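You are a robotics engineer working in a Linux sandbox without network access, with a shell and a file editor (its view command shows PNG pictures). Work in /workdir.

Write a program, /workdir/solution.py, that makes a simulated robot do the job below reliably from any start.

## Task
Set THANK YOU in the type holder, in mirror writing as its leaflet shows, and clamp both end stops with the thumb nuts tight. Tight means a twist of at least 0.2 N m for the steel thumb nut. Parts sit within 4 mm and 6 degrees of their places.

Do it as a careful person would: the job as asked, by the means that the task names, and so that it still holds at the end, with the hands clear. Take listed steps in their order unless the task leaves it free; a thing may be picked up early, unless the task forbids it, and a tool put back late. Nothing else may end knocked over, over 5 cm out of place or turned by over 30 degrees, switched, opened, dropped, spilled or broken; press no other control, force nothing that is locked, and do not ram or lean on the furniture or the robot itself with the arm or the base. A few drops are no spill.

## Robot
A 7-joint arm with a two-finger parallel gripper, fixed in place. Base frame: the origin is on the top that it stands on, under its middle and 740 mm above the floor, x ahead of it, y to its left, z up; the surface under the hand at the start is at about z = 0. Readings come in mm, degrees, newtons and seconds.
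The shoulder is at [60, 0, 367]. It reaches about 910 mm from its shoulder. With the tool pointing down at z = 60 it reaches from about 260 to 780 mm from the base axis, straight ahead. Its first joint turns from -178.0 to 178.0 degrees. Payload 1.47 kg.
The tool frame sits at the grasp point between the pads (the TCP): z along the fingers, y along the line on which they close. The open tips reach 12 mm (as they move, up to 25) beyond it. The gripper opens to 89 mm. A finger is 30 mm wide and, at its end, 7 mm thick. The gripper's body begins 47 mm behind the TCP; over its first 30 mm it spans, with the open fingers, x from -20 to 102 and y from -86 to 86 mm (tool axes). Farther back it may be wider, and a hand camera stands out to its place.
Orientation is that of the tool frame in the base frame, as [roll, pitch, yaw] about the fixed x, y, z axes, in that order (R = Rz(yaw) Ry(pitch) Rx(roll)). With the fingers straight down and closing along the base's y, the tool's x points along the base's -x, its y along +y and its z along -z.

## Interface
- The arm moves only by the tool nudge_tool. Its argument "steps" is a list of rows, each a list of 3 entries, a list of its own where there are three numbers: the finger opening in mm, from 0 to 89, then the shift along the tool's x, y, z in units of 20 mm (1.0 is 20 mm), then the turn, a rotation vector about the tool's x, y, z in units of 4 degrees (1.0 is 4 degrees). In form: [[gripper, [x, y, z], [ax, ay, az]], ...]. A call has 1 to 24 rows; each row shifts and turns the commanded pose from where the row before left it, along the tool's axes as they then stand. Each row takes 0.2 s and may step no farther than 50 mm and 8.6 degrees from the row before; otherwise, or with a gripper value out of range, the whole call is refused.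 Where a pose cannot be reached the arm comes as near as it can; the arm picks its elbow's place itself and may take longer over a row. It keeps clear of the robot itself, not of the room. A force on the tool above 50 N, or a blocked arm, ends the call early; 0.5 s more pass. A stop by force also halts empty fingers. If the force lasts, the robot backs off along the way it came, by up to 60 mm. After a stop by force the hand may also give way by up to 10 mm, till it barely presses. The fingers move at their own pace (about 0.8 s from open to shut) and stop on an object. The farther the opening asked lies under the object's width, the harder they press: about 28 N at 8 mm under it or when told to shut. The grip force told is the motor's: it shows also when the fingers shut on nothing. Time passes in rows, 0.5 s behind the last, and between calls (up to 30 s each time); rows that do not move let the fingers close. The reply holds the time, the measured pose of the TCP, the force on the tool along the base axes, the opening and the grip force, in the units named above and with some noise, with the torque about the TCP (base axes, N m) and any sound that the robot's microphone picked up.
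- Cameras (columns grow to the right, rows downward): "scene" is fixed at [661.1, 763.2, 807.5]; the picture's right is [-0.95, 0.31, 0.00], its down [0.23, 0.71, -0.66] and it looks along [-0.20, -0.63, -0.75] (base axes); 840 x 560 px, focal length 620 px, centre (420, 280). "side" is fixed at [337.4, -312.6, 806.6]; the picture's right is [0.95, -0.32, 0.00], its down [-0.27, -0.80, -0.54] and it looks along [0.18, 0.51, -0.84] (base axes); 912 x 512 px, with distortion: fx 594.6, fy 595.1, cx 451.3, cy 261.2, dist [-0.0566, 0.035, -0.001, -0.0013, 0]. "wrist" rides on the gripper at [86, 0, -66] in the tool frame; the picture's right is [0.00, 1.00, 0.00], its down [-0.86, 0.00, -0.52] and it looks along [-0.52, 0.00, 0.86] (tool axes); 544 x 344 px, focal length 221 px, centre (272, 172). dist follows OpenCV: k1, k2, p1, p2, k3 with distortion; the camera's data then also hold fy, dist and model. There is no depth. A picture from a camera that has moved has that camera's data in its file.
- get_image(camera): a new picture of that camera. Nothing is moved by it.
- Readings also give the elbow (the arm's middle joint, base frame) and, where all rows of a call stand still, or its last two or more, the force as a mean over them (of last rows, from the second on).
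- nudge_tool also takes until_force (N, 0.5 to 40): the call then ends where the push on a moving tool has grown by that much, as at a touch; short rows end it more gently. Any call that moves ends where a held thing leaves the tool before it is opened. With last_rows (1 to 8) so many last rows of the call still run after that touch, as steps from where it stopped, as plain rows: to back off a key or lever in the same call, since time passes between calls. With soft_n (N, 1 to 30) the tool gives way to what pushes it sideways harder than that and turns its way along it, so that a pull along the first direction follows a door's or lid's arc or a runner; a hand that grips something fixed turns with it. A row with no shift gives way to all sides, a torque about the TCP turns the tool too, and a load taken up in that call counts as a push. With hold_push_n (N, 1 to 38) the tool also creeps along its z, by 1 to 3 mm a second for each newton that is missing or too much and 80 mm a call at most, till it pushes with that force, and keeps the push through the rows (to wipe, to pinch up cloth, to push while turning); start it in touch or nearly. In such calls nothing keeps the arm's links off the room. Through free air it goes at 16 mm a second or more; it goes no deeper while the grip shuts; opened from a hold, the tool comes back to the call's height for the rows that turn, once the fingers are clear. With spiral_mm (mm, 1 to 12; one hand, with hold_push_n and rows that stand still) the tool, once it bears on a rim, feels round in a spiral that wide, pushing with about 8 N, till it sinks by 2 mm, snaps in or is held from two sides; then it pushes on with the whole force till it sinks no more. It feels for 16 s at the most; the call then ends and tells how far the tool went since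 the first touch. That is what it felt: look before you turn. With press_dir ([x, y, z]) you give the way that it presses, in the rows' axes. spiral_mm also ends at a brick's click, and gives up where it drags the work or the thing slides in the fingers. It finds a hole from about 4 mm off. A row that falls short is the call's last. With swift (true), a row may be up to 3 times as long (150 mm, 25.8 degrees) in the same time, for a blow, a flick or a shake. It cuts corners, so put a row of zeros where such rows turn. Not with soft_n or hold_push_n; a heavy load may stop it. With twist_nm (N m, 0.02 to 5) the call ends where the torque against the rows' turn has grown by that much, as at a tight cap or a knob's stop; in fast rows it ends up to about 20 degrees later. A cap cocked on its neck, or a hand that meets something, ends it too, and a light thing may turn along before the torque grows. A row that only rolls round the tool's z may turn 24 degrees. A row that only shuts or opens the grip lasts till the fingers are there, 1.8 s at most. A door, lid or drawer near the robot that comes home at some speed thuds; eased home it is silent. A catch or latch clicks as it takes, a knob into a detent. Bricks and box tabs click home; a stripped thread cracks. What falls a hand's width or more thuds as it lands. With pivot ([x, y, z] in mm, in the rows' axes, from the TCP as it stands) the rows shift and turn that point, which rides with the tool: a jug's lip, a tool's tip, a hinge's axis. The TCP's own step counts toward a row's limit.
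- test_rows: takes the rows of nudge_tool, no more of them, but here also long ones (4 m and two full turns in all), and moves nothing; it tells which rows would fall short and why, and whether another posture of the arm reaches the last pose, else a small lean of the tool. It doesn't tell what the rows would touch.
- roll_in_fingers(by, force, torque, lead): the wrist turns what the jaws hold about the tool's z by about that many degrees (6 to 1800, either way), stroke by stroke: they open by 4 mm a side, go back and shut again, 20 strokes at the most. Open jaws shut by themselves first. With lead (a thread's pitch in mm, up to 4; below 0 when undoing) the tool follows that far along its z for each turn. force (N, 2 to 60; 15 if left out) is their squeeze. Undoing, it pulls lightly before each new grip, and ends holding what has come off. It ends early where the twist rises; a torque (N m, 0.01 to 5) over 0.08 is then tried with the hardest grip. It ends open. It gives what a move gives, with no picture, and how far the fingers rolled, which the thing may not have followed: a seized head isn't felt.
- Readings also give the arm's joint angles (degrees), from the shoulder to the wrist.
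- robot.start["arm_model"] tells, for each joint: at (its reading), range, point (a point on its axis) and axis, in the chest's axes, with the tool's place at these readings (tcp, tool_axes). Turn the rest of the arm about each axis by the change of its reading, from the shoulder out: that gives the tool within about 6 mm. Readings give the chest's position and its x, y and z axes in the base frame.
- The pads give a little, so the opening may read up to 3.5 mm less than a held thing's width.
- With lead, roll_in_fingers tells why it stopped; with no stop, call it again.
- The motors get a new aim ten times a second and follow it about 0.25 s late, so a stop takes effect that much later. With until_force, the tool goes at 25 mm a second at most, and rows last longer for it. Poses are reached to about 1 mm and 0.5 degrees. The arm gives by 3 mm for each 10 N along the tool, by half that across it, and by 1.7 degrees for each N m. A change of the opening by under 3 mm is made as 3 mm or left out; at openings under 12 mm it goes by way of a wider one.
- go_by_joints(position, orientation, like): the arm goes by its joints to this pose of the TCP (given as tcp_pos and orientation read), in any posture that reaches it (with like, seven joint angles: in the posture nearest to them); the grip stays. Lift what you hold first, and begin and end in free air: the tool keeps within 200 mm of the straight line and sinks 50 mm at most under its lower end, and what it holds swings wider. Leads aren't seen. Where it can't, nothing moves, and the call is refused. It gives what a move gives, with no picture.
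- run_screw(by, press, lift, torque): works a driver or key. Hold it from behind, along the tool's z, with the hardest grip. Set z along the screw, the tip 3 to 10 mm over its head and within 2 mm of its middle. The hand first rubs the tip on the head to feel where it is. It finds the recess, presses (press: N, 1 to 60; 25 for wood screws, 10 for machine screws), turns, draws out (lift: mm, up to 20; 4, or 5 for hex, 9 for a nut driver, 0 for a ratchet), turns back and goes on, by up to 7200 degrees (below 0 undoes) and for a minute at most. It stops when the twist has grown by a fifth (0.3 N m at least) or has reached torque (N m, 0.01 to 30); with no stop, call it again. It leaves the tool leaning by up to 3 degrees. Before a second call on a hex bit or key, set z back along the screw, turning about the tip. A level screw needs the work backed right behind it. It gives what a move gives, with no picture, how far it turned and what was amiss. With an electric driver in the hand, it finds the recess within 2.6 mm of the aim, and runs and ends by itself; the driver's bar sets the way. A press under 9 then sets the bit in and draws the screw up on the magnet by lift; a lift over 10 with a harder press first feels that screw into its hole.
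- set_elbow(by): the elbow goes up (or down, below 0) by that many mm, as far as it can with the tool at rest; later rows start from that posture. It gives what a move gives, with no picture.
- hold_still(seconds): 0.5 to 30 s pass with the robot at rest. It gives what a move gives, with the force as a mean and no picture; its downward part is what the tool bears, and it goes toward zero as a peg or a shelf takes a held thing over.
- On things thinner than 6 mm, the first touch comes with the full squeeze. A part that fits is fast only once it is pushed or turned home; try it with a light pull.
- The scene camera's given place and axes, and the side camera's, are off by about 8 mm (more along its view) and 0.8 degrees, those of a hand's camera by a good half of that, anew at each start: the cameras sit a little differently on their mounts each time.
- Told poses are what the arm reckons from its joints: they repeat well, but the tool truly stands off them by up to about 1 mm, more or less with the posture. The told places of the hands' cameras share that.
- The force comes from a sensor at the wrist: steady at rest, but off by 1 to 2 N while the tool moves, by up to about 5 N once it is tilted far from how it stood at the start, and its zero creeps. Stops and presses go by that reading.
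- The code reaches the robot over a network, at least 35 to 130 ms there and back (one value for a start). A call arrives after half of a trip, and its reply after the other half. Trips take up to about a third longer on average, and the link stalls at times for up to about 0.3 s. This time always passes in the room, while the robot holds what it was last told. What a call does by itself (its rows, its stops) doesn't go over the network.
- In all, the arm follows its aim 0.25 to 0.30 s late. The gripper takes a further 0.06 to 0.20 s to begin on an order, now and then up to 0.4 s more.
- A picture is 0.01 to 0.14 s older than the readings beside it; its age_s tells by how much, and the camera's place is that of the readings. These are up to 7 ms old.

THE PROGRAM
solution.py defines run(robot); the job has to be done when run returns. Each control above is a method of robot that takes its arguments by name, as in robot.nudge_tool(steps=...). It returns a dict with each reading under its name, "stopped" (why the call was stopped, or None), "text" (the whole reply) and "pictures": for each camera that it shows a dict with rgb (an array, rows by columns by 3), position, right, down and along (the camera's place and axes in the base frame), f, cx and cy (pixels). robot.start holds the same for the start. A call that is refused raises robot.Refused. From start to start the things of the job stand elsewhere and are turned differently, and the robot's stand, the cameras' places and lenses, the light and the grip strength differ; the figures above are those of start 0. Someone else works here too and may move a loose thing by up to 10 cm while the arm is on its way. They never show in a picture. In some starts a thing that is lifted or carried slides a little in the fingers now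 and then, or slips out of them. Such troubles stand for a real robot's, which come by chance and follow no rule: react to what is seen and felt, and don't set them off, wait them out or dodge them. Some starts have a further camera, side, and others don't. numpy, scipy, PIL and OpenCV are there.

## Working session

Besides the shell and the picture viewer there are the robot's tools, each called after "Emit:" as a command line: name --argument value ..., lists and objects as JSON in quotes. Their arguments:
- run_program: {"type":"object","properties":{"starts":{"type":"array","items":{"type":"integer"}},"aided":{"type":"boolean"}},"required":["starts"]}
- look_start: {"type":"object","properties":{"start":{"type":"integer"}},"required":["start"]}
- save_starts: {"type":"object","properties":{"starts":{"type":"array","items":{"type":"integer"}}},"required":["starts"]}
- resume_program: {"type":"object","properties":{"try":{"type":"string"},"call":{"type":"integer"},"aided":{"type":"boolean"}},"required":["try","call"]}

Start 0 reads:
clock: 0.0
tcp_pos: [390.4, 329.1, 307.8]
orientation: [180.0, 0.0, 180.0]
wrist_force: [0.0, 0.0, 0.0]
ft_torque: [0.0, 0.0, 0.0]
gripper_width: 88.8
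grasp_force: 0.1
joint angles: [39.4, 0.5, 5.5, 119.6, 0.0, 59.8, -135.1]
elbow: [98.8, 39.2, 660.0]
chest position: [-0.1, -0.0, 367.1]
chest axes: [[1.0, 0.0002, 0.0], [-0.0002, 1.0, 0.0], [0.0, 0.0, 1.0]]
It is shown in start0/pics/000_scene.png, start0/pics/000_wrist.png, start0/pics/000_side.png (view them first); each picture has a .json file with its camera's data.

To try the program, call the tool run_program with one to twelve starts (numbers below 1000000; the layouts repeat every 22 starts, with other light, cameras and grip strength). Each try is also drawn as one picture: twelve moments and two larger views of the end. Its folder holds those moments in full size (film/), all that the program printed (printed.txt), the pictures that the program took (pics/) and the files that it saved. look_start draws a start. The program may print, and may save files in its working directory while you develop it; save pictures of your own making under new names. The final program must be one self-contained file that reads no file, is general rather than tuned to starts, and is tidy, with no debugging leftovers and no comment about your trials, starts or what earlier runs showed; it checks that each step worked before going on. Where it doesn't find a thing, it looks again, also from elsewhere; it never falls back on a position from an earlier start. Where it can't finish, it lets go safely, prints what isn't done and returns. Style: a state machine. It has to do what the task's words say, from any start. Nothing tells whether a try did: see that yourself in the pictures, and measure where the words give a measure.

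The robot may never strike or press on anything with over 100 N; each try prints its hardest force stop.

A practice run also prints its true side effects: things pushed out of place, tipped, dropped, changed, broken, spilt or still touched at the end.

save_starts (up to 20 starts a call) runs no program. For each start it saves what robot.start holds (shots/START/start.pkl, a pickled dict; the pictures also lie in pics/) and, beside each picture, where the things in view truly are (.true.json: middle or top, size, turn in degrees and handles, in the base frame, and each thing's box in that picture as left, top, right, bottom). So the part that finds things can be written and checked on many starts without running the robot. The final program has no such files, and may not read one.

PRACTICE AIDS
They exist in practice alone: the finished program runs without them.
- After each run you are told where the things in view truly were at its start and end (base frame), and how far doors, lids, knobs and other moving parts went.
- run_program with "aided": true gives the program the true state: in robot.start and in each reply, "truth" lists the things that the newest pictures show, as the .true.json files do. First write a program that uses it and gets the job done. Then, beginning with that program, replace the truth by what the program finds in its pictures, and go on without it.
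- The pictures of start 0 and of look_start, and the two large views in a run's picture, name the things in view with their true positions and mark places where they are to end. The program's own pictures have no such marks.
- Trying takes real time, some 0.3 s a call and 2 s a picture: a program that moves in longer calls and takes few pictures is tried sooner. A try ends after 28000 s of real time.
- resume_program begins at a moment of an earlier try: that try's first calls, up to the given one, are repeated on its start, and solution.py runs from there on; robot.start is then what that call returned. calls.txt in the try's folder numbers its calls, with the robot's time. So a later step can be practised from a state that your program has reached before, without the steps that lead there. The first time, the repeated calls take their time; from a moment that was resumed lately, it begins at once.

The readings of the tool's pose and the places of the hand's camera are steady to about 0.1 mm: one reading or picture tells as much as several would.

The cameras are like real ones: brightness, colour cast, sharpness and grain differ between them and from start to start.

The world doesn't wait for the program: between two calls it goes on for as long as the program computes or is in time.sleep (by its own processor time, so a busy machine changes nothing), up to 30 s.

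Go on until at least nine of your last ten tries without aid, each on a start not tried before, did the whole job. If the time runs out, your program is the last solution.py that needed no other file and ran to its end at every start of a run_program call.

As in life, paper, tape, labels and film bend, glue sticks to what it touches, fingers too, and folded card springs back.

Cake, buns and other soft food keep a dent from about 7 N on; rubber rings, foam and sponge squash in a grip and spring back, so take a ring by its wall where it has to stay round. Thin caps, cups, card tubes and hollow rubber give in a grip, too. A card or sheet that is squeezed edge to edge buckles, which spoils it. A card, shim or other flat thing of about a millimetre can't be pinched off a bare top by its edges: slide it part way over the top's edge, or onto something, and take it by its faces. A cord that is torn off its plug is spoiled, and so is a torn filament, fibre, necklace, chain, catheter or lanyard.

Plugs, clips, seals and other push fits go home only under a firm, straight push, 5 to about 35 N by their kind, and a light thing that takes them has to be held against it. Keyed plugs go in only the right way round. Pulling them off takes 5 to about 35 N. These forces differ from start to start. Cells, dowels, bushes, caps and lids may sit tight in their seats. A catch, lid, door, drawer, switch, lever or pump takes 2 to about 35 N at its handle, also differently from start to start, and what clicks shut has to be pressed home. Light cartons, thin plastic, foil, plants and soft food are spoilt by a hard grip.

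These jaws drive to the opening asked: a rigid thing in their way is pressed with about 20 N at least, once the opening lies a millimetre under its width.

```bash
cd /workdir; ls -laR . | head -50; cat start0/pics/*.json; nproc; free -g; python3 -c "import cv2, scipy, numpy; print(cv2.__version__, scipy.__version__, numpy.__version__)"
```

```text
.:
total 16
drwxr-xr-x  4 agent agent 4096 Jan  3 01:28 .
drwxr-xr-x 22 root  root  4096 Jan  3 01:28 ..
drwxr-xr-x  2 agent agent 4096 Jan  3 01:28 pics
drwxr-xr-x  3 agent agent 4096 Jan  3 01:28 start0

./pics:
total 8
drwxr-xr-x 2 agent agent 4096 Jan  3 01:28 .
drwxr-xr-x 4 agent agent 4096 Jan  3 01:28 ..

./start0:
total 12
drwxr-xr-x 3 agent agent 4096 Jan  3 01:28 .
drwxr-xr-x 4 agent agent 4096 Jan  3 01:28 ..
drwxr-xr-x 2 agent agent 4096 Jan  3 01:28 pics

./start0/pics:
total 1544
drwxr-xr-x 2 agent agent   4096 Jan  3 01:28 .
drwxr-xr-x 3 agent agent   4096 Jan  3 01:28 ..
-rw-r--r-- 1 agent agent    194 Jan  1  1970 000_scene.json
-rw-r--r-- 1 agent agent 575322 Jan  1  1970 000_scene.png
-rw-r--r-- 1 agent agent    273 Jan  1  1970 000_side.json
-rw-r--r-- 1 agent agent 685812 Jan  1  1970 000_side.png
-rw-r--r-- 1 agent agent    192 Jan  1  1970 000_wrist.json
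-rw-r--r-- 1 agent agent 292678 Jan  1  1970 000_wrist.png
{"position": [661.1, 763.2, 807.5], "right": [-0.9514, 0.308, 0.0], "down": [0.2314, 0.7148, -0.6599], "along": [-0.2032, -0.6278, -0.7514], "f": 619.6, "cx": 420.0, "cy": 280.0, "age_s": 0.118}{"position": [337.4, -312.6, 806.6], "right": [0.946, -0.3241, 0.0], "down": [-0.2727, -0.7961, -0.5402], "along": [0.1751, 0.5111, -0.8415], "f": 594.6, "cx": 451.3, "cy": 261.2, "fy": 595.1, "dist": [-0.0566, 0.035, -0.001, -0.0013, 0], "model": "radial", "age_s": 0.105}{"position": [304.2, 329.1, 374.3], "right": [-0.0016, 1.0, 0.0001], "down": [0.8551, 0.0014, 0.5184], "along": [0.5184, 0.0009, -0.8551], "f": 221.1, "cx": 272.0, "cy": 172.0, "age_s": 0.111}2
               total        used        free      shared  buff/cache   available
Mem:               3           0           3           0           0           3
Swap:              0           0           0
4.12.0 1.16.1 2.3.5
```

View /workdir/start0/pics/000_scene.png

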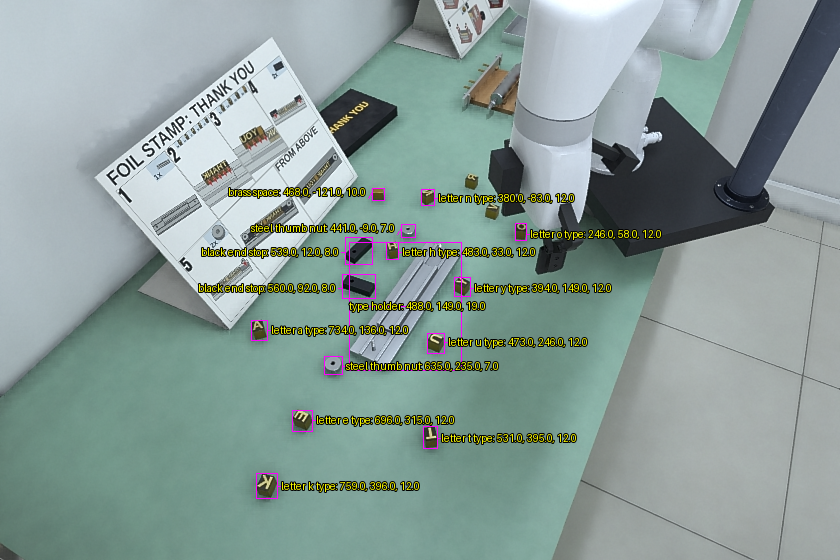

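View /workdir/start0/pics/000_wrist.png

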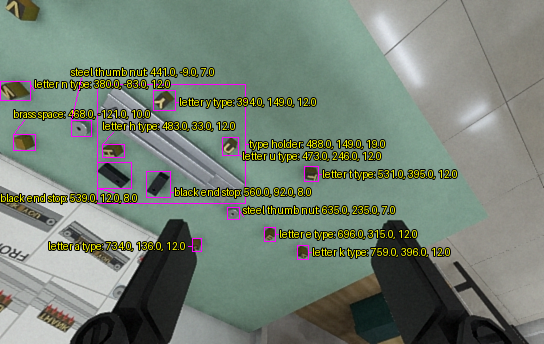

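View /workdir/start0/pics/000_side.png

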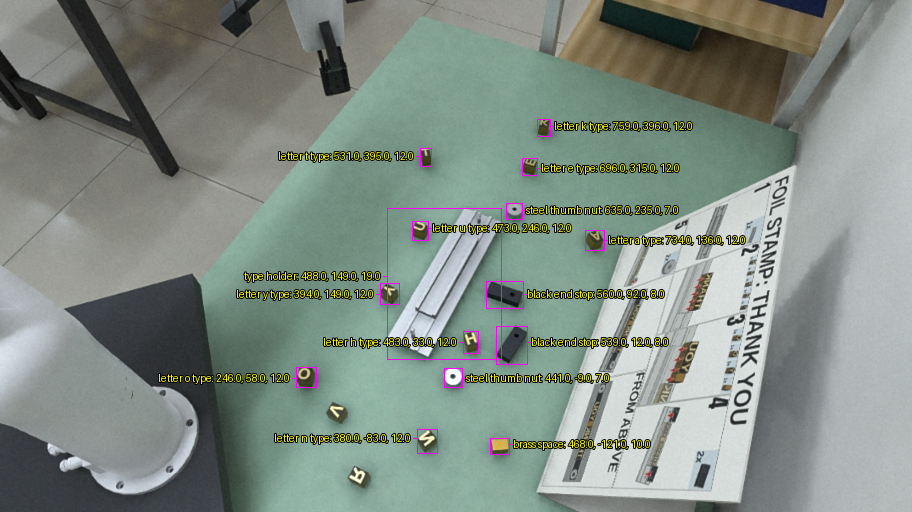

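Emit:
save_starts --starts '[0,1,2,3,4,5,6,7,8,9,10,11,12,13,14,15,16,17,18,19]'

```text
shots/0: start.pkl, pics/000_scene.true.json, pics/000_wrist.true.json, pics/000_side.true.json
shots/1: start.pkl, pics/000_scene.true.json, pics/000_wrist.true.json, pics/000_side.true.json
shots/2: start.pkl, pics/000_scene.true.json, pics/000_wrist.true.json, pics/000_side.true.json
shots/3: start.pkl, pics/000_scene.true.json, pics/000_wrist.true.json, pics/000_side.true.json
shots/4: start.pkl, pics/000_scene.true.json, pics/000_wrist.true.json, pics/000_side.true.json
shots/5: start.pkl, pics/000_scene.true.json, pics/000_wrist.true.json, pics/000_side.true.json
shots/6: start.pkl, pics/000_scene.true.json, pics/000_wrist.true.json, pics/000_side.true.json
shots/7: start.pkl, pics/000_scene.true.json, pics/000_wrist.true.json, pics/000_side.true.json
shots/8: start.pkl, pics/000_scene.true.json, pics/000_wrist.true.json, pics/000_side.true.json
shots/9: start.pkl, pics/000_scene.true.json, pics/000_wrist.true.json, pics/000_side.true.json
shots/10: start.pkl, pics/000_scene.true.json, pics/000_wrist.true.json, pics/000_side.true.json
shots/11: start.pkl, pics/000_scene.true.json, pics/000_wrist.true.json, pics/000_side.true.json
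shots/12: start.pkl, pics/000_scene.true.json, pics/000_wrist.true.json, pics/000_side.true.json
shots/13: start.pkl, pics/000_scene.true.json, pics/000_wrist.true.json, pics/000_side.true.json
shots/14: start.pkl, pics/000_scene.true.json, pics/000_wrist.true.json, pics/000_side.true.json
shots/15: start.pkl, pics/000_scene.true.json, pics/000_wrist.true.json, pics/000_side.true.json
shots/16: start.pkl, pics/000_scene.true.json, pics/000_wrist.true.json, pics/000_side.true.json
shots/17: start.pkl, pics/000_scene.true.json, pics/000_wrist.true.json, pics/000_side.true.json
shots/18: start.pkl, pics/000_scene.true.json, pics/000_wrist.true.json, pics/000_side.true.json
shots/19: start.pkl, pics/000_scene.true.json, pics/000_wrist.true.json, pics/000_side.true.json
```

Emit:
save_starts --starts '[20,21]'

```text
shots/20: start.pkl, pics/000_scene.true.json, pics/000_wrist.true.json, pics/000_side.true.json
shots/21: start.pkl, pics/000_scene.true.json, pics/000_wrist.true.json, pics/000_side.true.json
```

```bash
cd /workdir; ls -la shots/0 shots/0/pics; for c in scene wrist side; do echo $c; cat shots/0/pics/000_$c.true.json; echo; done; python3 -c "
import pickle
d=pickle.load(open('shots/0/start.pkl','rb'))
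for k,v in d.items():
    if k=='pictures':
        for c,p in v.items(): print(c,{a:(b if a!='rgb' else b.shape) for a,b in p.items()})
    else: print(k,repr(v))
"
```

```text
shots/0:
total 3312
drwxr-xr-x  3 agent agent    4096 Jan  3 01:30 .
drwxr-xr-x 24 agent agent    4096 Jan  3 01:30 ..
drwxr-xr-x  2 agent agent    4096 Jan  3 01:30 pics
-rw-r--r--  1 agent agent 3376607 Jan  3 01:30 start.pkl

shots/0/pics:
total 1556
drwxr-xr-x 2 agent agent   4096 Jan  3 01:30 .
drwxr-xr-x 3 agent agent   4096 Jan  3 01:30 ..
-rw-r--r-- 1 agent agent    194 Jan  1  1970 000_scene.json
-rw-r--r-- 1 agent agent 573987 Jan  1  1970 000_scene.png
-rw-r--r-- 1 agent agent   2542 Jan  1  1970 000_scene.true.json
-rw-r--r-- 1 agent agent    273 Jan  1  1970 000_side.json
-rw-r--r-- 1 agent agent 692771 Jan  1  1970 000_side.png
-rw-r--r-- 1 agent agent   2542 Jan  1  1970 000_side.true.json
-rw-r--r-- 1 agent agent    192 Jan  1  1970 000_wrist.json
-rw-r--r-- 1 agent agent 283132 Jan  1  1970 000_wrist.png
-rw-r--r-- 1 agent agent   2501 Jan  1  1970 000_wrist.true.json
scene
{"time_s": 0.0, "things": [{"name": "type holder", "centre": [488.0, 149.0, 19.0], "size": [265.0, 68.0, 37.0], "yaw": -135.0, "tilt": 0, "foot_top_z": [0.0, 37.0], "box": [349, 242, 461, 370]}, {"name": "letter t type", "centre": [531.0, 395.0, 12.0], "size": [16.0, 21.0, 23.0], "yaw": -9.0, "tilt": 0, "foot_top_z": [0.0, 23.0], "box": [423, 426, 437, 448]}, {"name": "letter h type", "centre": [483.0, 33.0, 12.0], "size": [16.0, 21.0, 23.0], "yaw": -2.0, "tilt": 0, "foot_top_z": [0.0, 23.0], "box": [386, 242, 398, 259]}, {"name": "letter a type", "centre": [734.0, 136.0, 12.0], "size": [18.0, 21.0, 23.0], "yaw": -179.0, "tilt": 0, "foot_top_z": [0.0, 23.0], "box": [251, 320, 267, 340]}, {"name": "letter n type",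 "centre": [380.0, -83.0, 12.0], "size": [16.0, 21.0, 23.0], "yaw": -70.0, "tilt": 0, "foot_top_z": [0.0, 23.0], "box": [421, 189, 434, 205]}, {"name": "letter k type", "centre": [759.0, 396.0, 12.0], "size": [18.0, 21.0, 23.0], "yaw": 148.0, "tilt": 0, "foot_top_z": [0.0, 23.0], "box": [256, 473, 277, 498]}, {"name": "brass space", "centre": [468.0, -121.0, 10.0], "size": [14.0, 21.0, 19.0], "yaw": -105.0, "tilt": 0, "foot_top_z": [0.0, 19.0], "box": [372, 188, 384, 200]}, {"name": "letter y type", "centre": [394.0, 149.0, 12.0], "size": [17.0, 21.0, 23.0], "yaw": -142.0, "tilt": 0, "foot_top_z": [0.0, 23.0], "box": [454, 277, 470, 296]}, {"name": "letter o type", "centre": [246.0, 58.0, 12.0], "size": [18.0, 21.0, 23.0], "yaw": 156.0, "tilt": 0, "foot_top_z": [0.0, 23.0], "box": [515, 223, 526, 240]}, {"name": "letter u type", "centre": [473.0, 246.0, 12.0], "size": [16.0, 21.0, 23.0], "yaw": 45.0, "tilt": 0, "foot_top_z": [0.0, 23.0], "box": [427, 333, 444, 353]}, {"name": "black end stop", "centre": [560.0, 92.0, 8.0], "size": [52.0, 21.0, 15.0], "yaw": -41.0, "tilt": 0, "foot_top_z": [0.0, 15.0], "box": [342, 274, 375, 298]}, {"name": "black end stop", "centre": [539.0, 12.0, 8.0], "size": [52.0, 21.0, 15.0], "yaw": 38.0, "tilt": 0, "foot_top_z": [0.0, 15.0], "box": [345, 237, 372, 264]}, {"name": "steel thumb nut", "centre": [635.0, 235.0, 7.0], "size": [26.0, 26.0, 13.0], "yaw": 177.0, "tilt": 0, "foot_top_z": [0.0, 13.0], "box": [324, 356, 342, 374]}, {"name": "steel thumb nut", "centre": [441.0, -9.0, 7.0], "size": [26.0, 26.0, 13.0], "yaw": 17.0, "tilt": 0, "foot_top_z": [0.0, 13.0], "box": [401, 224, 415, 237]}, {"name": "letter e type", "centre": [696.0, 315.0, 12.0], "size": [16.0, 21.0, 23.0], "yaw": -132.0, "tilt": 0, "foot_top_z": [0.0, 23.0], "box": [292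, 410, 312, 431]}]}
wrist
{"time_s": 0.0, "things": [{"name": "type holder", "centre": [488.0, 149.0, 19.0], "size": [265.0, 68.0, 37.0], "yaw": -135.0, "tilt": 0, "foot_top_z": [0.0, 37.0], "box": [97, 84, 245, 203]}, {"name": "letter t type", "centre": [531.0, 395.0, 12.0], "size": [16.0, 21.0, 23.0], "yaw": -9.0, "tilt": 0, "foot_top_z": [0.0, 23.0], "box": [304, 166, 318, 181]}, {"name": "letter h type", "centre": [483.0, 33.0, 12.0], "size": [16.0, 21.0, 23.0], "yaw": -2.0, "tilt": 0, "foot_top_z": [0.0, 23.0], "box": [102, 144, 124, 157]}, {"name": "letter a type", "centre": [734.0, 136.0, 12.0], "size": [18.0, 21.0, 23.0], "yaw": -179.0, "tilt": 0, "foot_top_z": [0.0, 23.0], "box": [192, 238, 201, 251]}, {"name": "letter n type", "centre": [380.0, -83.0, 12.0], "size": [16.0, 21.0, 23.0], "yaw": -70.0, "tilt": 0, "foot_top_z": [0.0, 23.0], "box": [0, 81, 30, 100]}, {"name": "letter k type", "centre": [759.0, 396.0, 12.0], "size": [18.0, 21.0, 23.0], "yaw": 148.0, "tilt": 0, "foot_top_z": [0.0, 23.0], "box": [297, 245, 308, 259]}, {"name": "brass space", "centre": [468.0, -121.0, 10.0], "size": [14.0, 21.0, 19.0], "yaw": -105.0, "tilt": 0, "foot_top_z": [0.0, 19.0], "box": [13, 134, 35, 150]}, {"name": "letter y type", "centre": [394.0, 149.0, 12.0], "size": [17.0, 21.0, 23.0], "yaw": -142.0, "tilt": 0, "foot_top_z": [0.0, 23.0], "box": [153, 90, 175, 110]}, {"name": "letter o type", "centre": [246.0, 58.0, 12.0], "size": [18.0, 21.0, 23.0], "yaw": 156.0, "tilt": 0, "foot_top_z": [0.0, 23.0]}, {"name": "letter u type", "centre": [473.0, 246.0, 12.0], "size": [16.0, 21.0, 23.0], "yaw": 45.0, "tilt": 0, "foot_top_z": [0.0, 23.0], "box": [222, 137, 238, 155]}, {"name": "black end stop", "centre": [560.0, 92.0, 8.0], "size": [52.0, 21.0, 15.0], "yaw": -41.0, "tilt": 0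, "foot_top_z": [0.0, 15.0], "box": [146, 171, 170, 197]}, {"name": "black end stop", "centre": [539.0, 12.0, 8.0], "size": [52.0, 21.0, 15.0], "yaw": 38.0, "tilt": 0, "foot_top_z": [0.0, 15.0], "box": [97, 162, 131, 188]}, {"name": "steel thumb nut", "centre": [635.0, 235.0, 7.0], "size": [26.0, 26.0, 13.0], "yaw": 177.0, "tilt": 0, "foot_top_z": [0.0, 13.0], "box": [227, 207, 239, 219]}, {"name": "steel thumb nut", "centre": [441.0, -9.0, 7.0], "size": [26.0, 26.0, 13.0], "yaw": 17.0, "tilt": 0, "foot_top_z": [0.0, 13.0], "box": [71, 120, 91, 136]}, {"name": "letter e type", "centre": [696.0, 315.0, 12.0], "size": [16.0, 21.0, 23.0], "yaw": -132.0, "tilt": 0, "foot_top_z": [0.0, 23.0], "box": [264, 227, 275, 241]}]}
side
{"time_s": 0.0, "things": [{"name": "type holder", "centre": [488.0, 149.0, 19.0], "size": [265.0, 68.0, 37.0], "yaw": -135.0, "tilt": 0, "foot_top_z": [0.0, 37.0], "box": [387, 208, 501, 359]}, {"name": "letter t type", "centre": [531.0, 395.0, 12.0], "size": [16.0, 21.0, 23.0], "yaw": -9.0, "tilt": 0, "foot_top_z": [0.0, 23.0], "box": [420, 148, 431, 166]}, {"name": "letter h type", "centre": [483.0, 33.0, 12.0], "size": [16.0, 21.0, 23.0], "yaw": -2.0, "tilt": 0, "foot_top_z": [0.0, 23.0], "box": [463, 331, 478, 353]}, {"name": "letter a type", "centre": [734.0, 136.0, 12.0], "size": [18.0, 21.0, 23.0], "yaw": -179.0, "tilt": 0, "foot_top_z": [0.0, 23.0], "box": [585, 230, 604, 250]}, {"name": "letter n type", "centre": [380.0, -83.0, 12.0], "size": [16.0, 21.0, 23.0], "yaw": -70.0, "tilt": 0, "foot_top_z": [0.0, 23.0], "box": [417, 429, 437, 453]}, {"name": "letter k type", "centre": [759.0, 396.0, 12.0], "size": [18.0, 21.0, 23.0], "yaw": 148.0, "tilt": 0, "foot_top_z": [0.0, 23.0], "box": [537, 119, 550, 136]}, {"name": "brass space", "centre": [468.0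, -121.0, 10.0], "size": [14.0, 21.0, 19.0], "yaw": -105.0, "tilt": 0, "foot_top_z": [0.0, 19.0], "box": [490, 438, 509, 454]}, {"name": "letter y type", "centre": [394.0, 149.0, 12.0], "size": [17.0, 21.0, 23.0], "yaw": -142.0, "tilt": 0, "foot_top_z": [0.0, 23.0], "box": [380, 283, 399, 304]}, {"name": "letter o type", "centre": [246.0, 58.0, 12.0], "size": [18.0, 21.0, 23.0], "yaw": 156.0, "tilt": 0, "foot_top_z": [0.0, 23.0], "box": [296, 367, 316, 387]}, {"name": "letter u type", "centre": [473.0, 246.0, 12.0], "size": [16.0, 21.0, 23.0], "yaw": 45.0, "tilt": 0, "foot_top_z": [0.0, 23.0], "box": [412, 221, 428, 240]}, {"name": "black end stop", "centre": [560.0, 92.0, 8.0], "size": [52.0, 21.0, 15.0], "yaw": -41.0, "tilt": 0, "foot_top_z": [0.0, 15.0], "box": [486, 281, 523, 308]}, {"name": "black end stop", "centre": [539.0, 12.0, 8.0], "size": [52.0, 21.0, 15.0], "yaw": 38.0, "tilt": 0, "foot_top_z": [0.0, 15.0], "box": [496, 326, 527, 364]}, {"name": "steel thumb nut", "centre": [635.0, 235.0, 7.0], "size": [26.0, 26.0, 13.0], "yaw": 177.0, "tilt": 0, "foot_top_z": [0.0, 13.0], "box": [506, 203, 522, 219]}, {"name": "steel thumb nut", "centre": [441.0, -9.0, 7.0], "size": [26.0, 26.0, 13.0], "yaw": 17.0, "tilt": 0, "foot_top_z": [0.0, 13.0], "box": [444, 368, 462, 387]}, {"name": "letter e type", "centre": [696.0, 315.0, 12.0], "size": [16.0, 21.0, 23.0], "yaw": -132.0, "tilt": 0, "foot_top_z": [0.0, 23.0], "box": [522, 158, 537, 175]}]}
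stopped None
text 'clock: 0.0\ntcp_pos: [390.4, 329.1, 307.8]\norientation: [180.0, 0.0, 180.0]\nwrist_force: [0.0, 0.0, 0.0]\nft_torque: [0.0, 0.0, 0.0]\ngripper_width: 88.8\ngrasp_force: 0.1\njoint angles: [39.4, 0.5, 5.5, 119.6, 0.0, 59.8, -135.1]\nelbow: [98.8, 39.2, 660.0]\nchest position: [-0.1, -0.0, 367.1]\nchest axes: [[1.0, 0.0002, 0.0], [-0.0002, 1.0, 0.0], [0.0, 0.0, 1.0]]'
clock 0.0
tcp_pos [390.4, 329.1, 307.8]
orientation [180.0, 0.0, 180.0]
wrist_force [0.0, 0.0, 0.0]
ft_torque [0.0, 0.0, 0.0]
gripper_width 88.8
grasp_force 0.1
joint angles [39.4, 0.5, 5.5, 119.6, 0.0, 59.8, -135.1]
elbow [98.8, 39.2, 660.0]
chest position [-0.1, -0.0, 367.1]
chest axes [[1.0, 0.0002, 0.0], [-0.0002, 1.0, 0.0], [0.0, 0.0, 1.0]]
scene {'position': array([661.1, 763.2, 807.5]), 'right': array([-0.9514,  0.308 ,  0.    ]), 'down': array([ 0.2314,  0.7148, -0.6599]), 'along': array([-0.2032, -0.6278, -0.7514]), 'f': 619.6, 'cx': 420.0, 'cy': 280.0, 'age_s': 0.118, 'rgb': (560, 840, 3)}
wrist {'position': array([304.2, 329.1, 374.3]), 'right': array([-1.6e-03,  1.0e+00,  1.0e-04]), 'down': array([0.8551, 0.0014, 0.5184]), 'along': array([ 0.5184,  0.0009, -0.8551]), 'f': 221.1, 'cx': 272.0, 'cy': 172.0, 'age_s': 0.111, 'rgb': (344, 544, 3)}
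side {'position': array([ 337.4, -312.6,  806.6]), 'right': array([ 0.946 , -0.3241,  0.    ]), 'down': array([-0.2727, -0.7961, -0.5402]), 'along': array([ 0.1751,  0.5111, -0.8415]), 'f': 594.6, 'cx': 451.3, 'cy': 261.2, 'fy': 595.1, 'dist': array([-0.0566,  0.035 , -0.001 , -0.0013,  0.    ]), 'model': 'radial', 'age_s': 0.105, 'rgb': (512, 912, 3)}
arm_model {'at': [39.41, 0.53, 5.48, 119.65, -0.04, 59.79, -135.09], 'range': [[-175.0, 175.0], [-116.0, 118.0], [-175.0, 175.0], [-3.0, 181.0], [-175.0, 175.0], [-95.0, 178.0], [-175.0, 175.0]], 'point': [[60.0, 0.0, 0.0], [60.0, 0.0, 0.0], [62.1, 1.7, 293.0], [99.3, 38.8, 292.5], [336.6, 275.3, 187.4], [336.6, 275.3, 187.4], [390.4, 329.0, 90.4]], 'axis': [[0.0, 0.0, 1.0], [-0.6349, 0.7726, 0.0], [0.0072, 0.0059, 1.0], [-0.7058, 0.7084, 0.0009], [0.6121, 0.6104, -0.5027], [-0.706, 0.7082, 0.0003], [0.0002, 0.0006, -1.0]], 'slides': [False, False, False, False, False, False, False], 'tcp': [390.5, 329.1, -59.4], 'tool_axes': [[-1.0, -0.0001, -0.0002], [-0.0001, 1.0, 0.0006], [0.0002, 0.0006, -1.0]]}
```

```bash
cd /workdir; mkdir -p dev; python3 -c "
import cv2,numpy as np
im=cv2.imread('shots/0/pics/000_scene.png')
cv2.imwrite('dev/a.png',cv2.resize(im[30:390,80:490],None,fx=3.2,fy=3.2,interpolation=cv2.INTER_CUBIC))
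im=cv2.imread('shots/0/pics/000_side.png')
cv2.imwrite('dev/b.png',cv2.resize(im[150:512,280:820],None,fx=2.8,fy=2.8,interpolation=cv2.INTER_CUBIC))
"
python3 -c "
import json,pickle,os
for s in range(22):
    d=pickle.load(open(f'shots/{s}/start.pkl','rb'))
    T={}
    for c in d['pictures']:
        for t in json.load(open(f'shots/{s}/pics/000_{c}.true.json'))['things']:
            T[(t['name'],tuple(t['centre']))]=t
    print(s,d['tcp_pos'],d['orientation'],d['joint angles'],list(d['pictures']),d['pictures']['wrist']['f'])
    print('   ','; '.join(f\"{t['name'].replace('letter ','').replace(' type','')} {t['centre'][0]:.0f},{t['centre'][1]:.0f},{t['foot_top_z'][0]:.0f} y{t['yaw']:.0f}\" for t in T.values()))
"
```

```text
0 [390.4, 329.1, 307.8] [180.0, 0.0, 180.0] [39.4, 0.5, 5.5, 119.6, 0.0, 59.8, -135.1] ['scene', 'wrist', 'side'] 221.1
    type holder 488,149,0 y-135; t 531,395,0 y-9; h 483,33,0 y-2; a 734,136,0 y-179; n 380,-83,0 y-70; k 759,396,0 y148; brass space 468,-121,0 y-105; y 394,149,0 y-142; o 246,58,0 y156; u 473,246,0 y45; black end stop 560,92,0 y-41; black end stop 539,12,0 y38; steel thumb nut 635,235,0 y177; steel thumb nut 441,-9,0 y17; e 696,315,0 y-132
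1 [82.2, 462.0, 262.6] [180.0, 0.0, 179.9] [81.9, 3.0, 5.4, 124.6, -0.4, 52.4, -92.4] ['scene', 'wrist', 'side'] 221.1
    type holder 198,399,0 y159; t 243,769,0 y120; h 317,259,0 y-16; a 282,521,0 y146; n 343,120,0 y137; k 176,513,0 y-74; brass space 250,221,0 y172; y 88,519,0 y141; o 235,144,0 y4; u 275,670,0 y-103; black end stop 163,730,0 y-119; black end stop 165,150,0 y-132; steel thumb nut 382,706,0 y70; steel thumb nut 426,110,0 y57; e 270,615,0 y-87
2 [140.7, 449.3, 343.7] [-180.0, 0.0, 179.9] [74.0, -3.1, 5.7, 117.7, 0.3, 65.4, -100.4] ['scene', 'wrist', 'side'] 221.1
    type holder 123,350,0 y-30; t 186,510,0 y154; h 174,22,0 y58; a 258,739,0 y129; n 317,188,0 y-163; k 155,633,0 y70; brass space 301,102,0 y109; y 415,605,0 y83; o 239,190,0 y-97; u 287,383,0 y-172; black end stop 390,362,0 y-9; black end stop 381,228,0 y-20; steel thumb nut 348,452,0 y51; steel thumb nut 381,116,0 y69; e 270,615,0 y-87
3 [205.0, 382.8, 333.7] [-180.0, 0.0, 179.9] [61.5, -11.7, 7.3, 128.2, 1.7, 63.4, -112.1] ['scene', 'wrist', 'side'] 221.1
    type holder 190,350,0 y-90; t 91,392,0 y174; h 101,249,0 y-169; a 250,566,0 y126; n 298,36,0 y110; k 321,598,0 y60; brass space 411,37,0 y2; y 69,749,0 y32; o 274,128,0 y-160; u 274,676,0 y-91; black end stop 291,467,0 y-61; black end stop 226,95,0 y-79; steel thumb nut 392,717,0 y36; steel thumb nut 317,245,0 y-17; type leaflet 498,330,0 y-92; e 220,615,0 y-87
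4 [247.6, -390.7, 296.0] [180.0, 0.0, -180.0] [-66.7, -4.8, 2.3, 127.7, 0.2, 57.2, 115.5] ['scene', 'wrist', 'side'] 221.1
    type holder 240,-141,0 y-114; t 553,-315,0 y108; h -69,-313,0 y145; a 580,-454,0 y75; n -103,-439,0 y71; k 471,-305,0 y121; brass space 20,-309,0 y-138; y 557,-106,0 y-99; o 64,-343,0 y-29; u 478,-257,0 y-90; black end stop 295,-366,0 y102; black end stop -166,-315,0 y-90; steel thumb nut 58,-223,0 y-44; steel thumb nut -17,-252,0 y19; type leaflet 262,-528,0 y-179; e 515,-270,0 y-177
5 [523.2, -109.2, 248.9] [-179.9, 0.1, -180.0] [12.9, 7.2, -26.8, 122.7, 4.1, 50.8, 163.7] ['scene', 'wrist', 'side'] 221.1
    type holder 358,41,0 y-143; t 324,213,0 y165; h 188,-146,0 y171; a 504,263,0 y-18; n 162,-290,0 y33; k 354,248,0 y-47; brass space 209,116,0 y27; y 191,34,0 y-26; o 259,-171,0 y24; u 438,-58,0 y139; black end stop 462,14,0 y69; black end stop 339,-245,0 y-109; steel thumb nut 357,348,0 y-169; steel thumb nut 188,-252,0 y49; type leaflet 620,-111,0 y-139; e 555,244,0 y-132
6 [-72.3, 420.1, 320.5] [-180.0, 0.0, 179.9] [101.2, -5.1, 6.1, 123.7, 0.6, 61.4, -73.0] ['scene', 'wrist', 'side'] 221.1
    type holder 88,366,0 y-6; t 133,495,0 y78; h 389,132,0 y-27; a 195,475,0 y45; n 224,171,0 y114; k 215,724,0 y-132; brass space 137,224,0 y123; y 347,494,0 y65; o 298,379,0 y-35; u 26,665,0 y110; black end stop 276,589,0 y-103; black end stop 334,285,0 y145; steel thumb nut 102,636,0 y-122; steel thumb nut 244,225,0 y112
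7 [104.1, 360.5, 333.0] [-180.0, 0.0, -180.0] [76.1, -20.9, 6.3, 136.6, 2.5, 64.2, -99.1] ['scene', 'wrist', 'side'] 221.1
    type holder 108,438,0 y-80; t 354,493,0 y135; h 376,3,0 y-12; a 412,149,0 y-45; n 286,4,0 y-168; k 454,571,0 y82; brass space 253,234,0 y121; y 272,702,0 y108; o 358,73,0 y167; u 258,315,0 y35; black end stop 371,309,0 y170; black end stop 300,68,0 y78; steel thumb nut 309,389,0 y111; steel thumb nut 404,-122,0 y180; e 270,515,0 y-87
8 [305.7, 341.9, 246.4] [180.0, 0.1, 179.9] [48.6, -3.0, 5.7, 134.6, 0.3, 48.3, -125.8] ['scene', 'wrist', 'side'] 221.1
    type holder 222,350,0 y85; t 269,627,0 y126; h 373,426,0 y25; a 305,495,0 y-49; n 187,30,0 y102; k 233,749,0 y123; brass space 361,185,0 y111; y 23,562,0 y-86; o 313,240,0 y63; u 421,710,0 y-134; black end stop 361,516,0 y-47; black end stop 331,316,0 y30; steel thumb nut 293,674,0 y-73; steel thumb nut 305,153,0 y160; type leaflet 517,427,0 y-91; v 150,140,0 y-90
9 [493.2, 158.5, 244.1] [-180.0, 0.2, -179.8] [-57.7, 27.6, 83.5, 124.6, -33.5, 56.7, -135.4] ['scene', 'wrist', 'side'] 221.1
    type holder 245,318,0 y85; t 144,434,0 y113; h 347,-21,0 y-156; a 210,490,0 y-136; n 313,19,0 y73; k 137,277,0 y159; brass space 355,246,0 y-109; y 81,342,0 y127; o 379,305,0 y-20; u 395,552,0 y127; black end stop 355,424,0 y-142; black end stop 323,157,0 y90; steel thumb nut 127,380,0 y-114; steel thumb nut 394,149,0 y58; type leaflet 570,273,0 y-89; stamped proof lid 590,-70,0 y-96
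10 [283.5, 361.9, 325.0] [-180.0, 0.0, -180.0] [52.5, -8.2, 5.6, 126.2, 0.9, 62.0, -122.4] ['scene', 'wrist', 'side'] 221.1
    type holder 240,300,0 y-90; t 356,245,0 y-111; h 324,307,0 y-16; a 114,479,0 y-78; n 326,154,0 y-155; k 413,585,0 y106; brass space 411,194,0 y-10; y 166,504,0 y-167; o 481,22,0 y-103; u 304,522,0 y-168; black end stop 312,459,0 y-3; black end stop 386,339,0 y37; steel thumb nut 404,435,0 y-129; steel thumb nut 401,35,0 y94; e 270,565,0 y-87; type leaflet 569,285,0 y-88
11 [350.5, 361.7, 265.3] [-180.0, 0.0, 180.0] [45.3, 3.1, 6.0, 124.0, -0.4, 52.9, -128.5] ['scene', 'wrist', 'side'] 221.1
    type holder 346,78,0 y-135; t 529,194,0 y170; h 160,-47,0 y134; a 582,153,0 y30; n 333,-201,0 y86; k 527,334,0 y-24; brass space 208,76,0 y-134; y 496,299,0 y4; o 419,39,0 y125; u 499,79,0 y-58; black end stop 655,268,0 y142; black end stop 369,-142,0 y30; steel thumb nut 411,314,0 y117; steel thumb nut 343,-53,0 y162; e 555,244,0 y-132
12 [79.0, 518.4, 270.1] [-180.0, 0.0, 180.0] [81.8, 12.6, 6.5, 111.1, -1.7, 56.5, -90.9] ['scene', 'wrist', 'side'] 221.1
    type holder 240,300,0 y-90; t 99,537,0 y74; h 384,248,0 y-131; a 338,528,0 y-50; n 346,-69,0 y-74; k 111,662,0 y119; brass space 525,89,0 y-46; y 101,585,0 y66; o 331,6,0 y-57; u 72,453,0 y-56; black end stop 394,335,0 y-138; black end stop 325,302,0 y45; steel thumb nut 423,397,0 y-78; steel thumb nut 135,252,0 y137; e 270,565,0 y-87
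13 [443.5, 133.2, 318.6] [-180.0, 0.0, 179.9] [94.7, -32.8, -65.7, 128.8, -31.9, 69.3, -134.6] ['scene', 'wrist', 'side'] 221.1
    type holder 176,327,0 y-169; t 313,595,0 y11; h 339,240,0 y-94; a 410,501,0 y-53; n 311,-15,0 y-28; k 222,481,0 y-18; brass space 380,182,0 y128; y 430,597,0 y45; o 259,17,0 y168; u 207,656,0 y119; black end stop 148,471,0 y23; black end stop 271,172,0 y-21; steel thumb nut 285,707,0 y-165; steel thumb nut 412,133,0 y58; type leaflet 571,285,0 y-92; r 270,-20,0 y-90
14 [301.6, 356.4, 277.7] [180.0, 0.0, -180.0] [49.2, -4.0, 6.6, 130.0, 0.6, 54.0, -124.6] ['scene', 'wrist', 'side'] 221.1
    type holder 189,282,0 y148; t 276,453,0 y-115; h 198,134,0 y123; a 96,516,0 y-98; n 362,176,0 y121; k 189,532,0 y-69; brass space 462,-39,0 y-50; y 372,399,0 y-22; o 281,13,0 y111; u 207,668,0 y-150; black end stop 339,583,0 y50; black end stop 266,121,0 y-102; steel thumb nut 192,622,0 y-151; steel thumb nut 337,-65,0 y-90; e 270,515,0 y-87; type leaflet 556,309,0 y-89
15 [531.6, -48.5, 246.1] [180.0, 0.1, 179.9] [98.6, -38.4, -94.7, 120.5, -43.7, 63.7, -154.5] ['scene', 'wrist', 'side'] 221.1
    type holder 306,88,0 y-60; t 519,109,0 y-89; h 363,-241,0 y-145; a 472,208,0 y-116; n 204,-155,0 y149; k 456,75,0 y-123; brass space 101,-231,0 y81; y 492,149,0 y-101; o 161,-52,0 y-8; u 734,191,0 y-177; black end stop 343,299,0 y-180; black end stop 254,-193,0 y9; steel thumb nut 505,41,0 y-90; steel thumb nut 521,-24,0 y-161; type leaflet 662,-139,0 y-137; e 590,209,0 y-132
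16 [453.2, 282.6, 270.7] [180.0, 0.0, 180.0] [19.2, 6.5, 17.0, 119.1, -2.3, 54.6, -142.5] ['scene', 'wrist', 'side'] 221.1
    type holder 142,453,0 y-77; t 121,632,0 y-17; h 247,358,0 y-75; a 418,472,0 y-178; n 179,201,0 y135; k 272,712,0 y74; brass space 471,91,0 y44; y 382,699,0 y-31; o 329,250,0 y-117; u 377,475,0 y118; black end stop 330,399,0 y158; black end stop 399,247,0 y11; steel thumb nut 365,598,0 y175; steel thumb nut 315,148,0 y-30; type leaflet 559,362,0 y-90; r 270,30,0 y-90
17 [-87.1, 394.6, 275.6] [180.0, 0.0, -180.0] [103.2, -5.6, 7.1, 132.1, 0.9, 53.5, -70.2] ['scene', 'wrist', 'side'] 221.1
    type holder 266,376,0 y85; t 138,455,0 y-139; h 387,94,0 y46; a 305,690,0 y165; n 256,2,0 y-146; k 81,418,0 y24; brass space 281,180,0 y-35; y 135,586,0 y68; o 239,208,0 y165; u 252,778,0 y14; black end stop 263,578,0 y-13; black end stop 313,130,0 y-171; steel thumb nut 360,546,0 y78; steel thumb nut 233,144,0 y133; v 150,140,0 y-90
18 [17.3, 451.1, 306.2] [179.9, 0.0, 179.9] [88.3, -1.9, 7.0, 122.7, 0.3, 59.1, -84.7] ['scene', 'wrist', 'side'] 221.1
    type holder 143,324,0 y-49; t 53,525,0 y81; h 276,29,0 y-120; a -15,617,0 y-51; n 299,204,0 y79; k 239,638,0 y-145; brass space 336,81,0 y106; y 256,500,0 y69; o 259,-32,0 y90; u 326,607,0 y-141; black end stop 306,353,0 y-154; black end stop 155,109,0 y-135; steel thumb nut 382,276,0 y140; steel thumb nut 261,83,0 y-89; e 220,565,0 y-87
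19 [453.9, -90.9, 334.7] [179.5, 0.2, 179.9] [-100.0, -50.5, 66.7, 125.5, 46.1, 83.3, 128.9] ['scene', 'wrist', 'side'] 221.1
    type holder 417,78,0 y-135; t 540,33,0 y-114; h 159,-47,0 y36; a 767,268,0 y110; n 242,-236,0 y179; k 690,175,0 y73; brass space 315,-58,0 y134; y 598,219,0 y38; o 262,-16,0 y170; u 486,301,0 y63; black end stop 466,2,0 y-175; black end stop 349,-127,0 y-171; steel thumb nut 337,158,0 y133; steel thumb nut 288,-173,0 y-133; type leaflet 682,-85,0 y-139; v 205,-78,0 y-135
20 [110.5, 396.1, 338.4] [180.0, 0.0, 180.0] [76.4, -13.8, 5.9, 129.5, 1.6, 64.3, -98.6] ['scene', 'wrist', 'side'] 221.1
    type holder 133,424,0 y-14; t -20,520,0 y8; h 165,18,0 y-19; a 317,647,0 y38; n 288,65,0 y-131; k 134,566,0 y107; brass space 360,165,0 y54; y 265,686,0 y-67; o 312,288,0 y164; u 312,580,0 y135; black end stop 346,379,0 y161; black end stop 184,174,0 y109; steel thumb nut 354,526,0 y85; steel thumb nut 114,291,0 y-77; e 220,615,0 y-87
21 [14.2, 416.4, 240.9] [-180.0, 0.0, 180.0] [89.4, -2.8, 6.9, 135.4, 0.4, 47.4, -84.0] ['scene', 'wrist', 'side'] 221.1
    type holder 117,264,0 y-169; t 419,578,0 y-4; h 362,224,0 y-87; a 216,622,0 y120; n 444,-56,0 y-75; k 360,610,0 y-124; brass space 291,66,0 y-180; y 163,423,0 y-8; o 487,105,0 y119; u 270,368,0 y146; black end stop 288,495,0 y-141; black end stop 390,289,0 y-169; steel thumb nut 227,499,0 y161; steel thumb nut 325,164,0 y108; e 270,565,0 y-87
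```

View /workdir/dev/a.png

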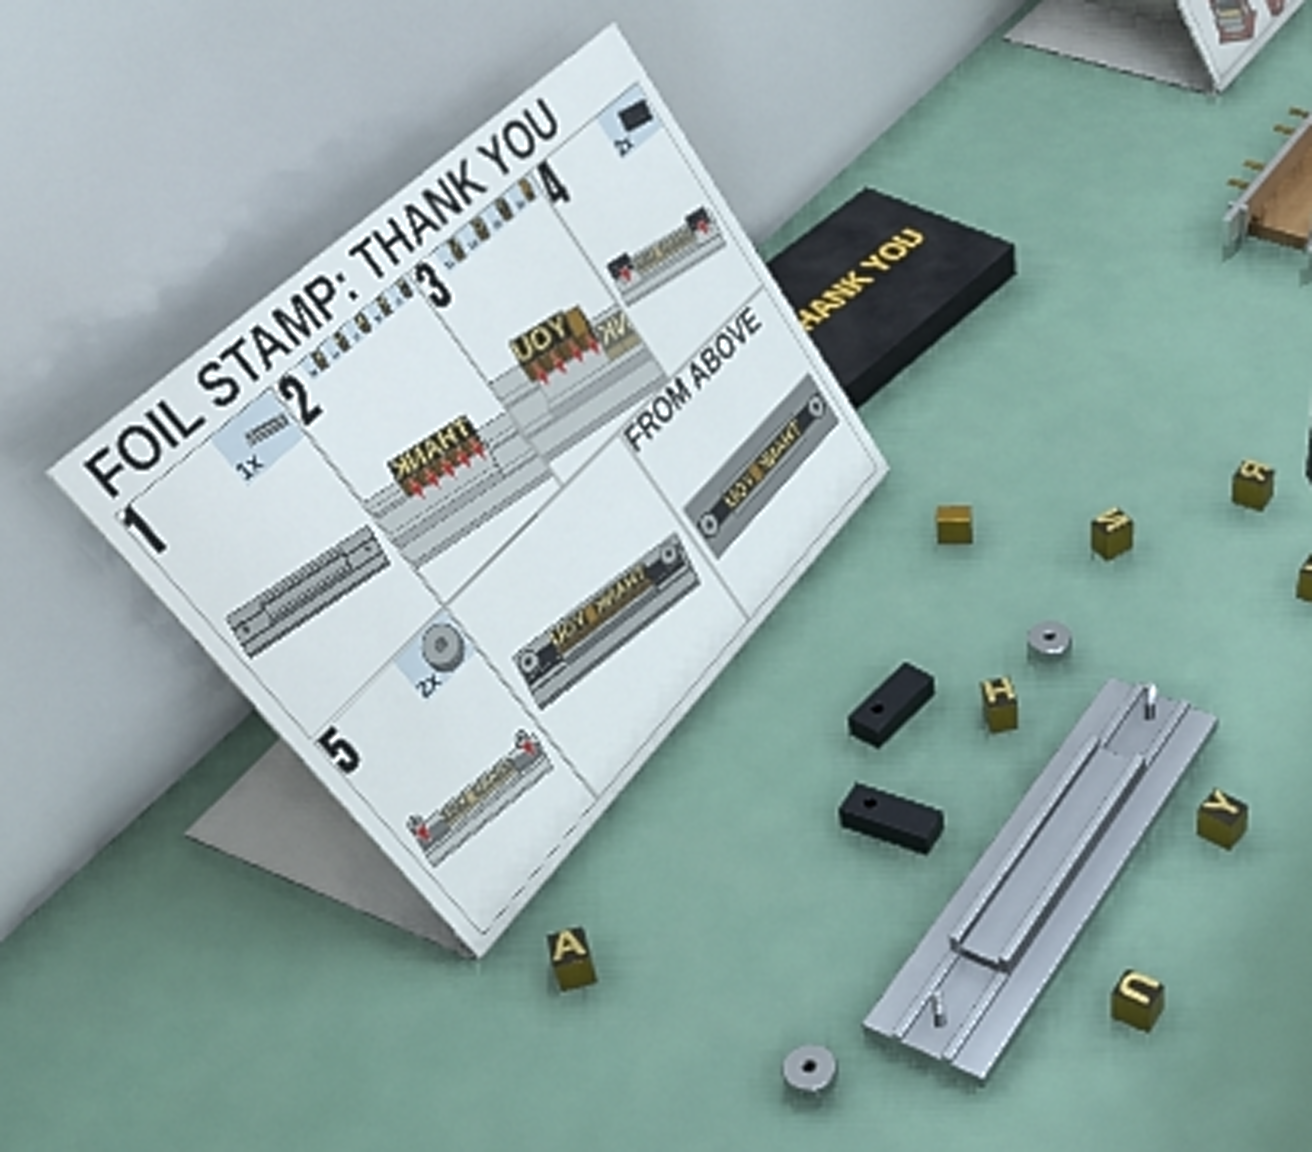

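View /workdir/dev/b.png

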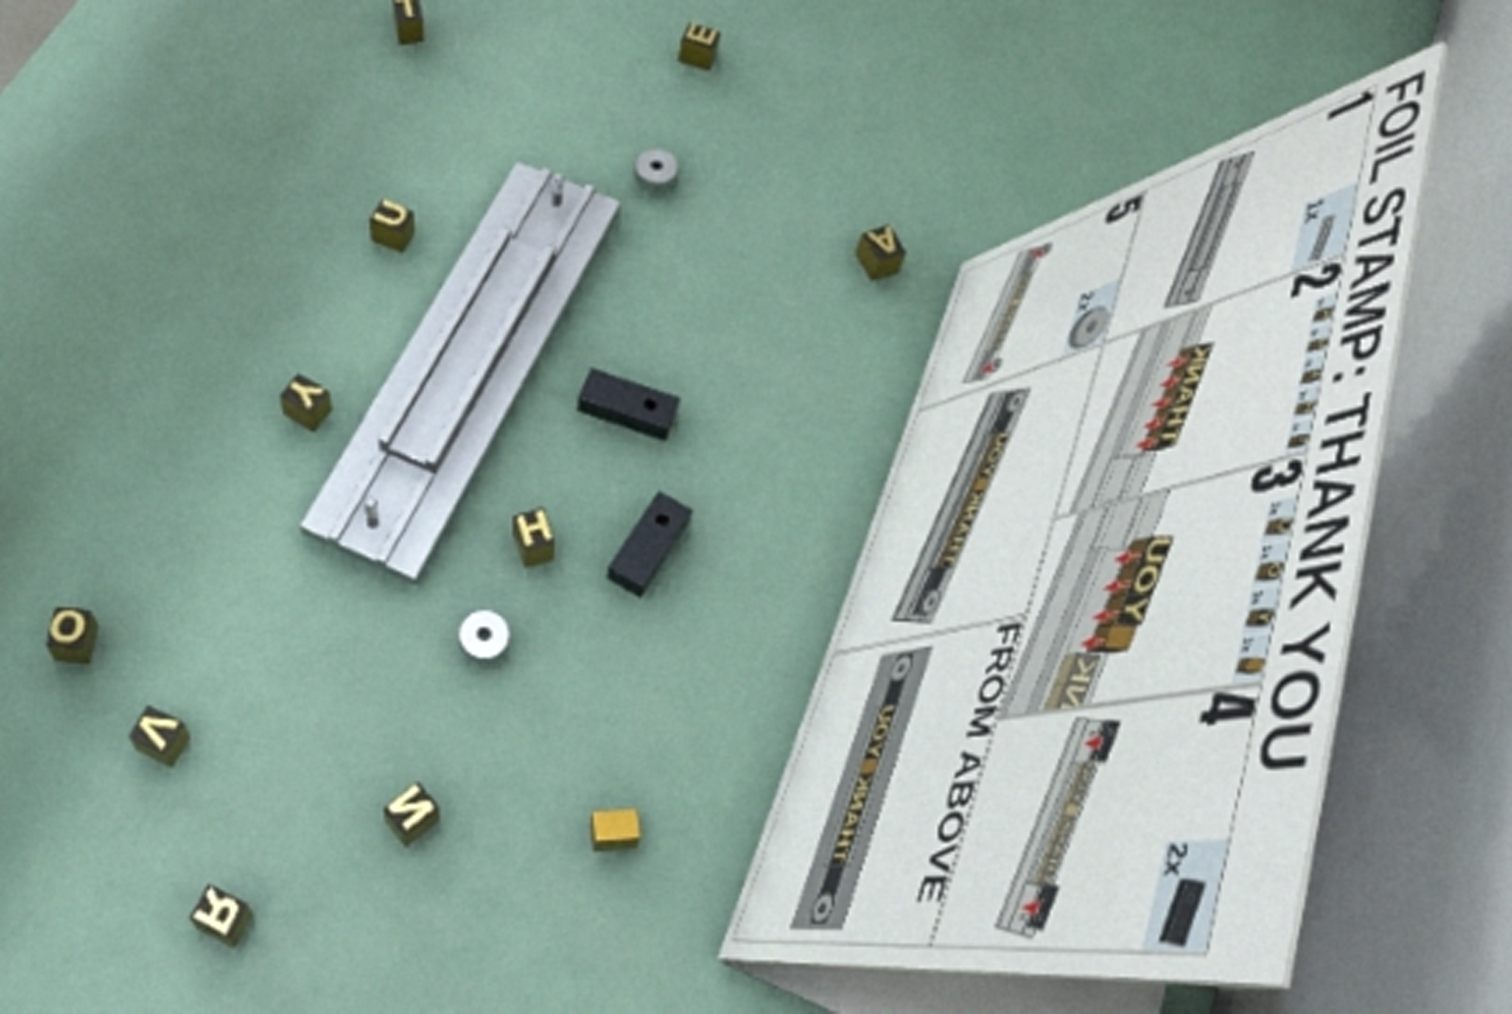

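```bash
cd /workdir; python3 -c "
import cv2,numpy as np
for k in range(4):
    ims=[]
    for s in range(k*6,min(22,k*6+6)):
        im=cv2.imread(f'shots/{s}/pics/000_scene.png'); cv2.putText(im,str(s),(10,40),0,1.3,(0,0,255),2); ims.append(im)
    while len(ims)<6: ims.append(np.zeros_like(ims[0]))
    cv2.imwrite(f'dev/m{k}.png',np.vstack([np.hstack(ims[i:i+2]) for i in (0,2,4)]))
"
```

```text
(no output)
```

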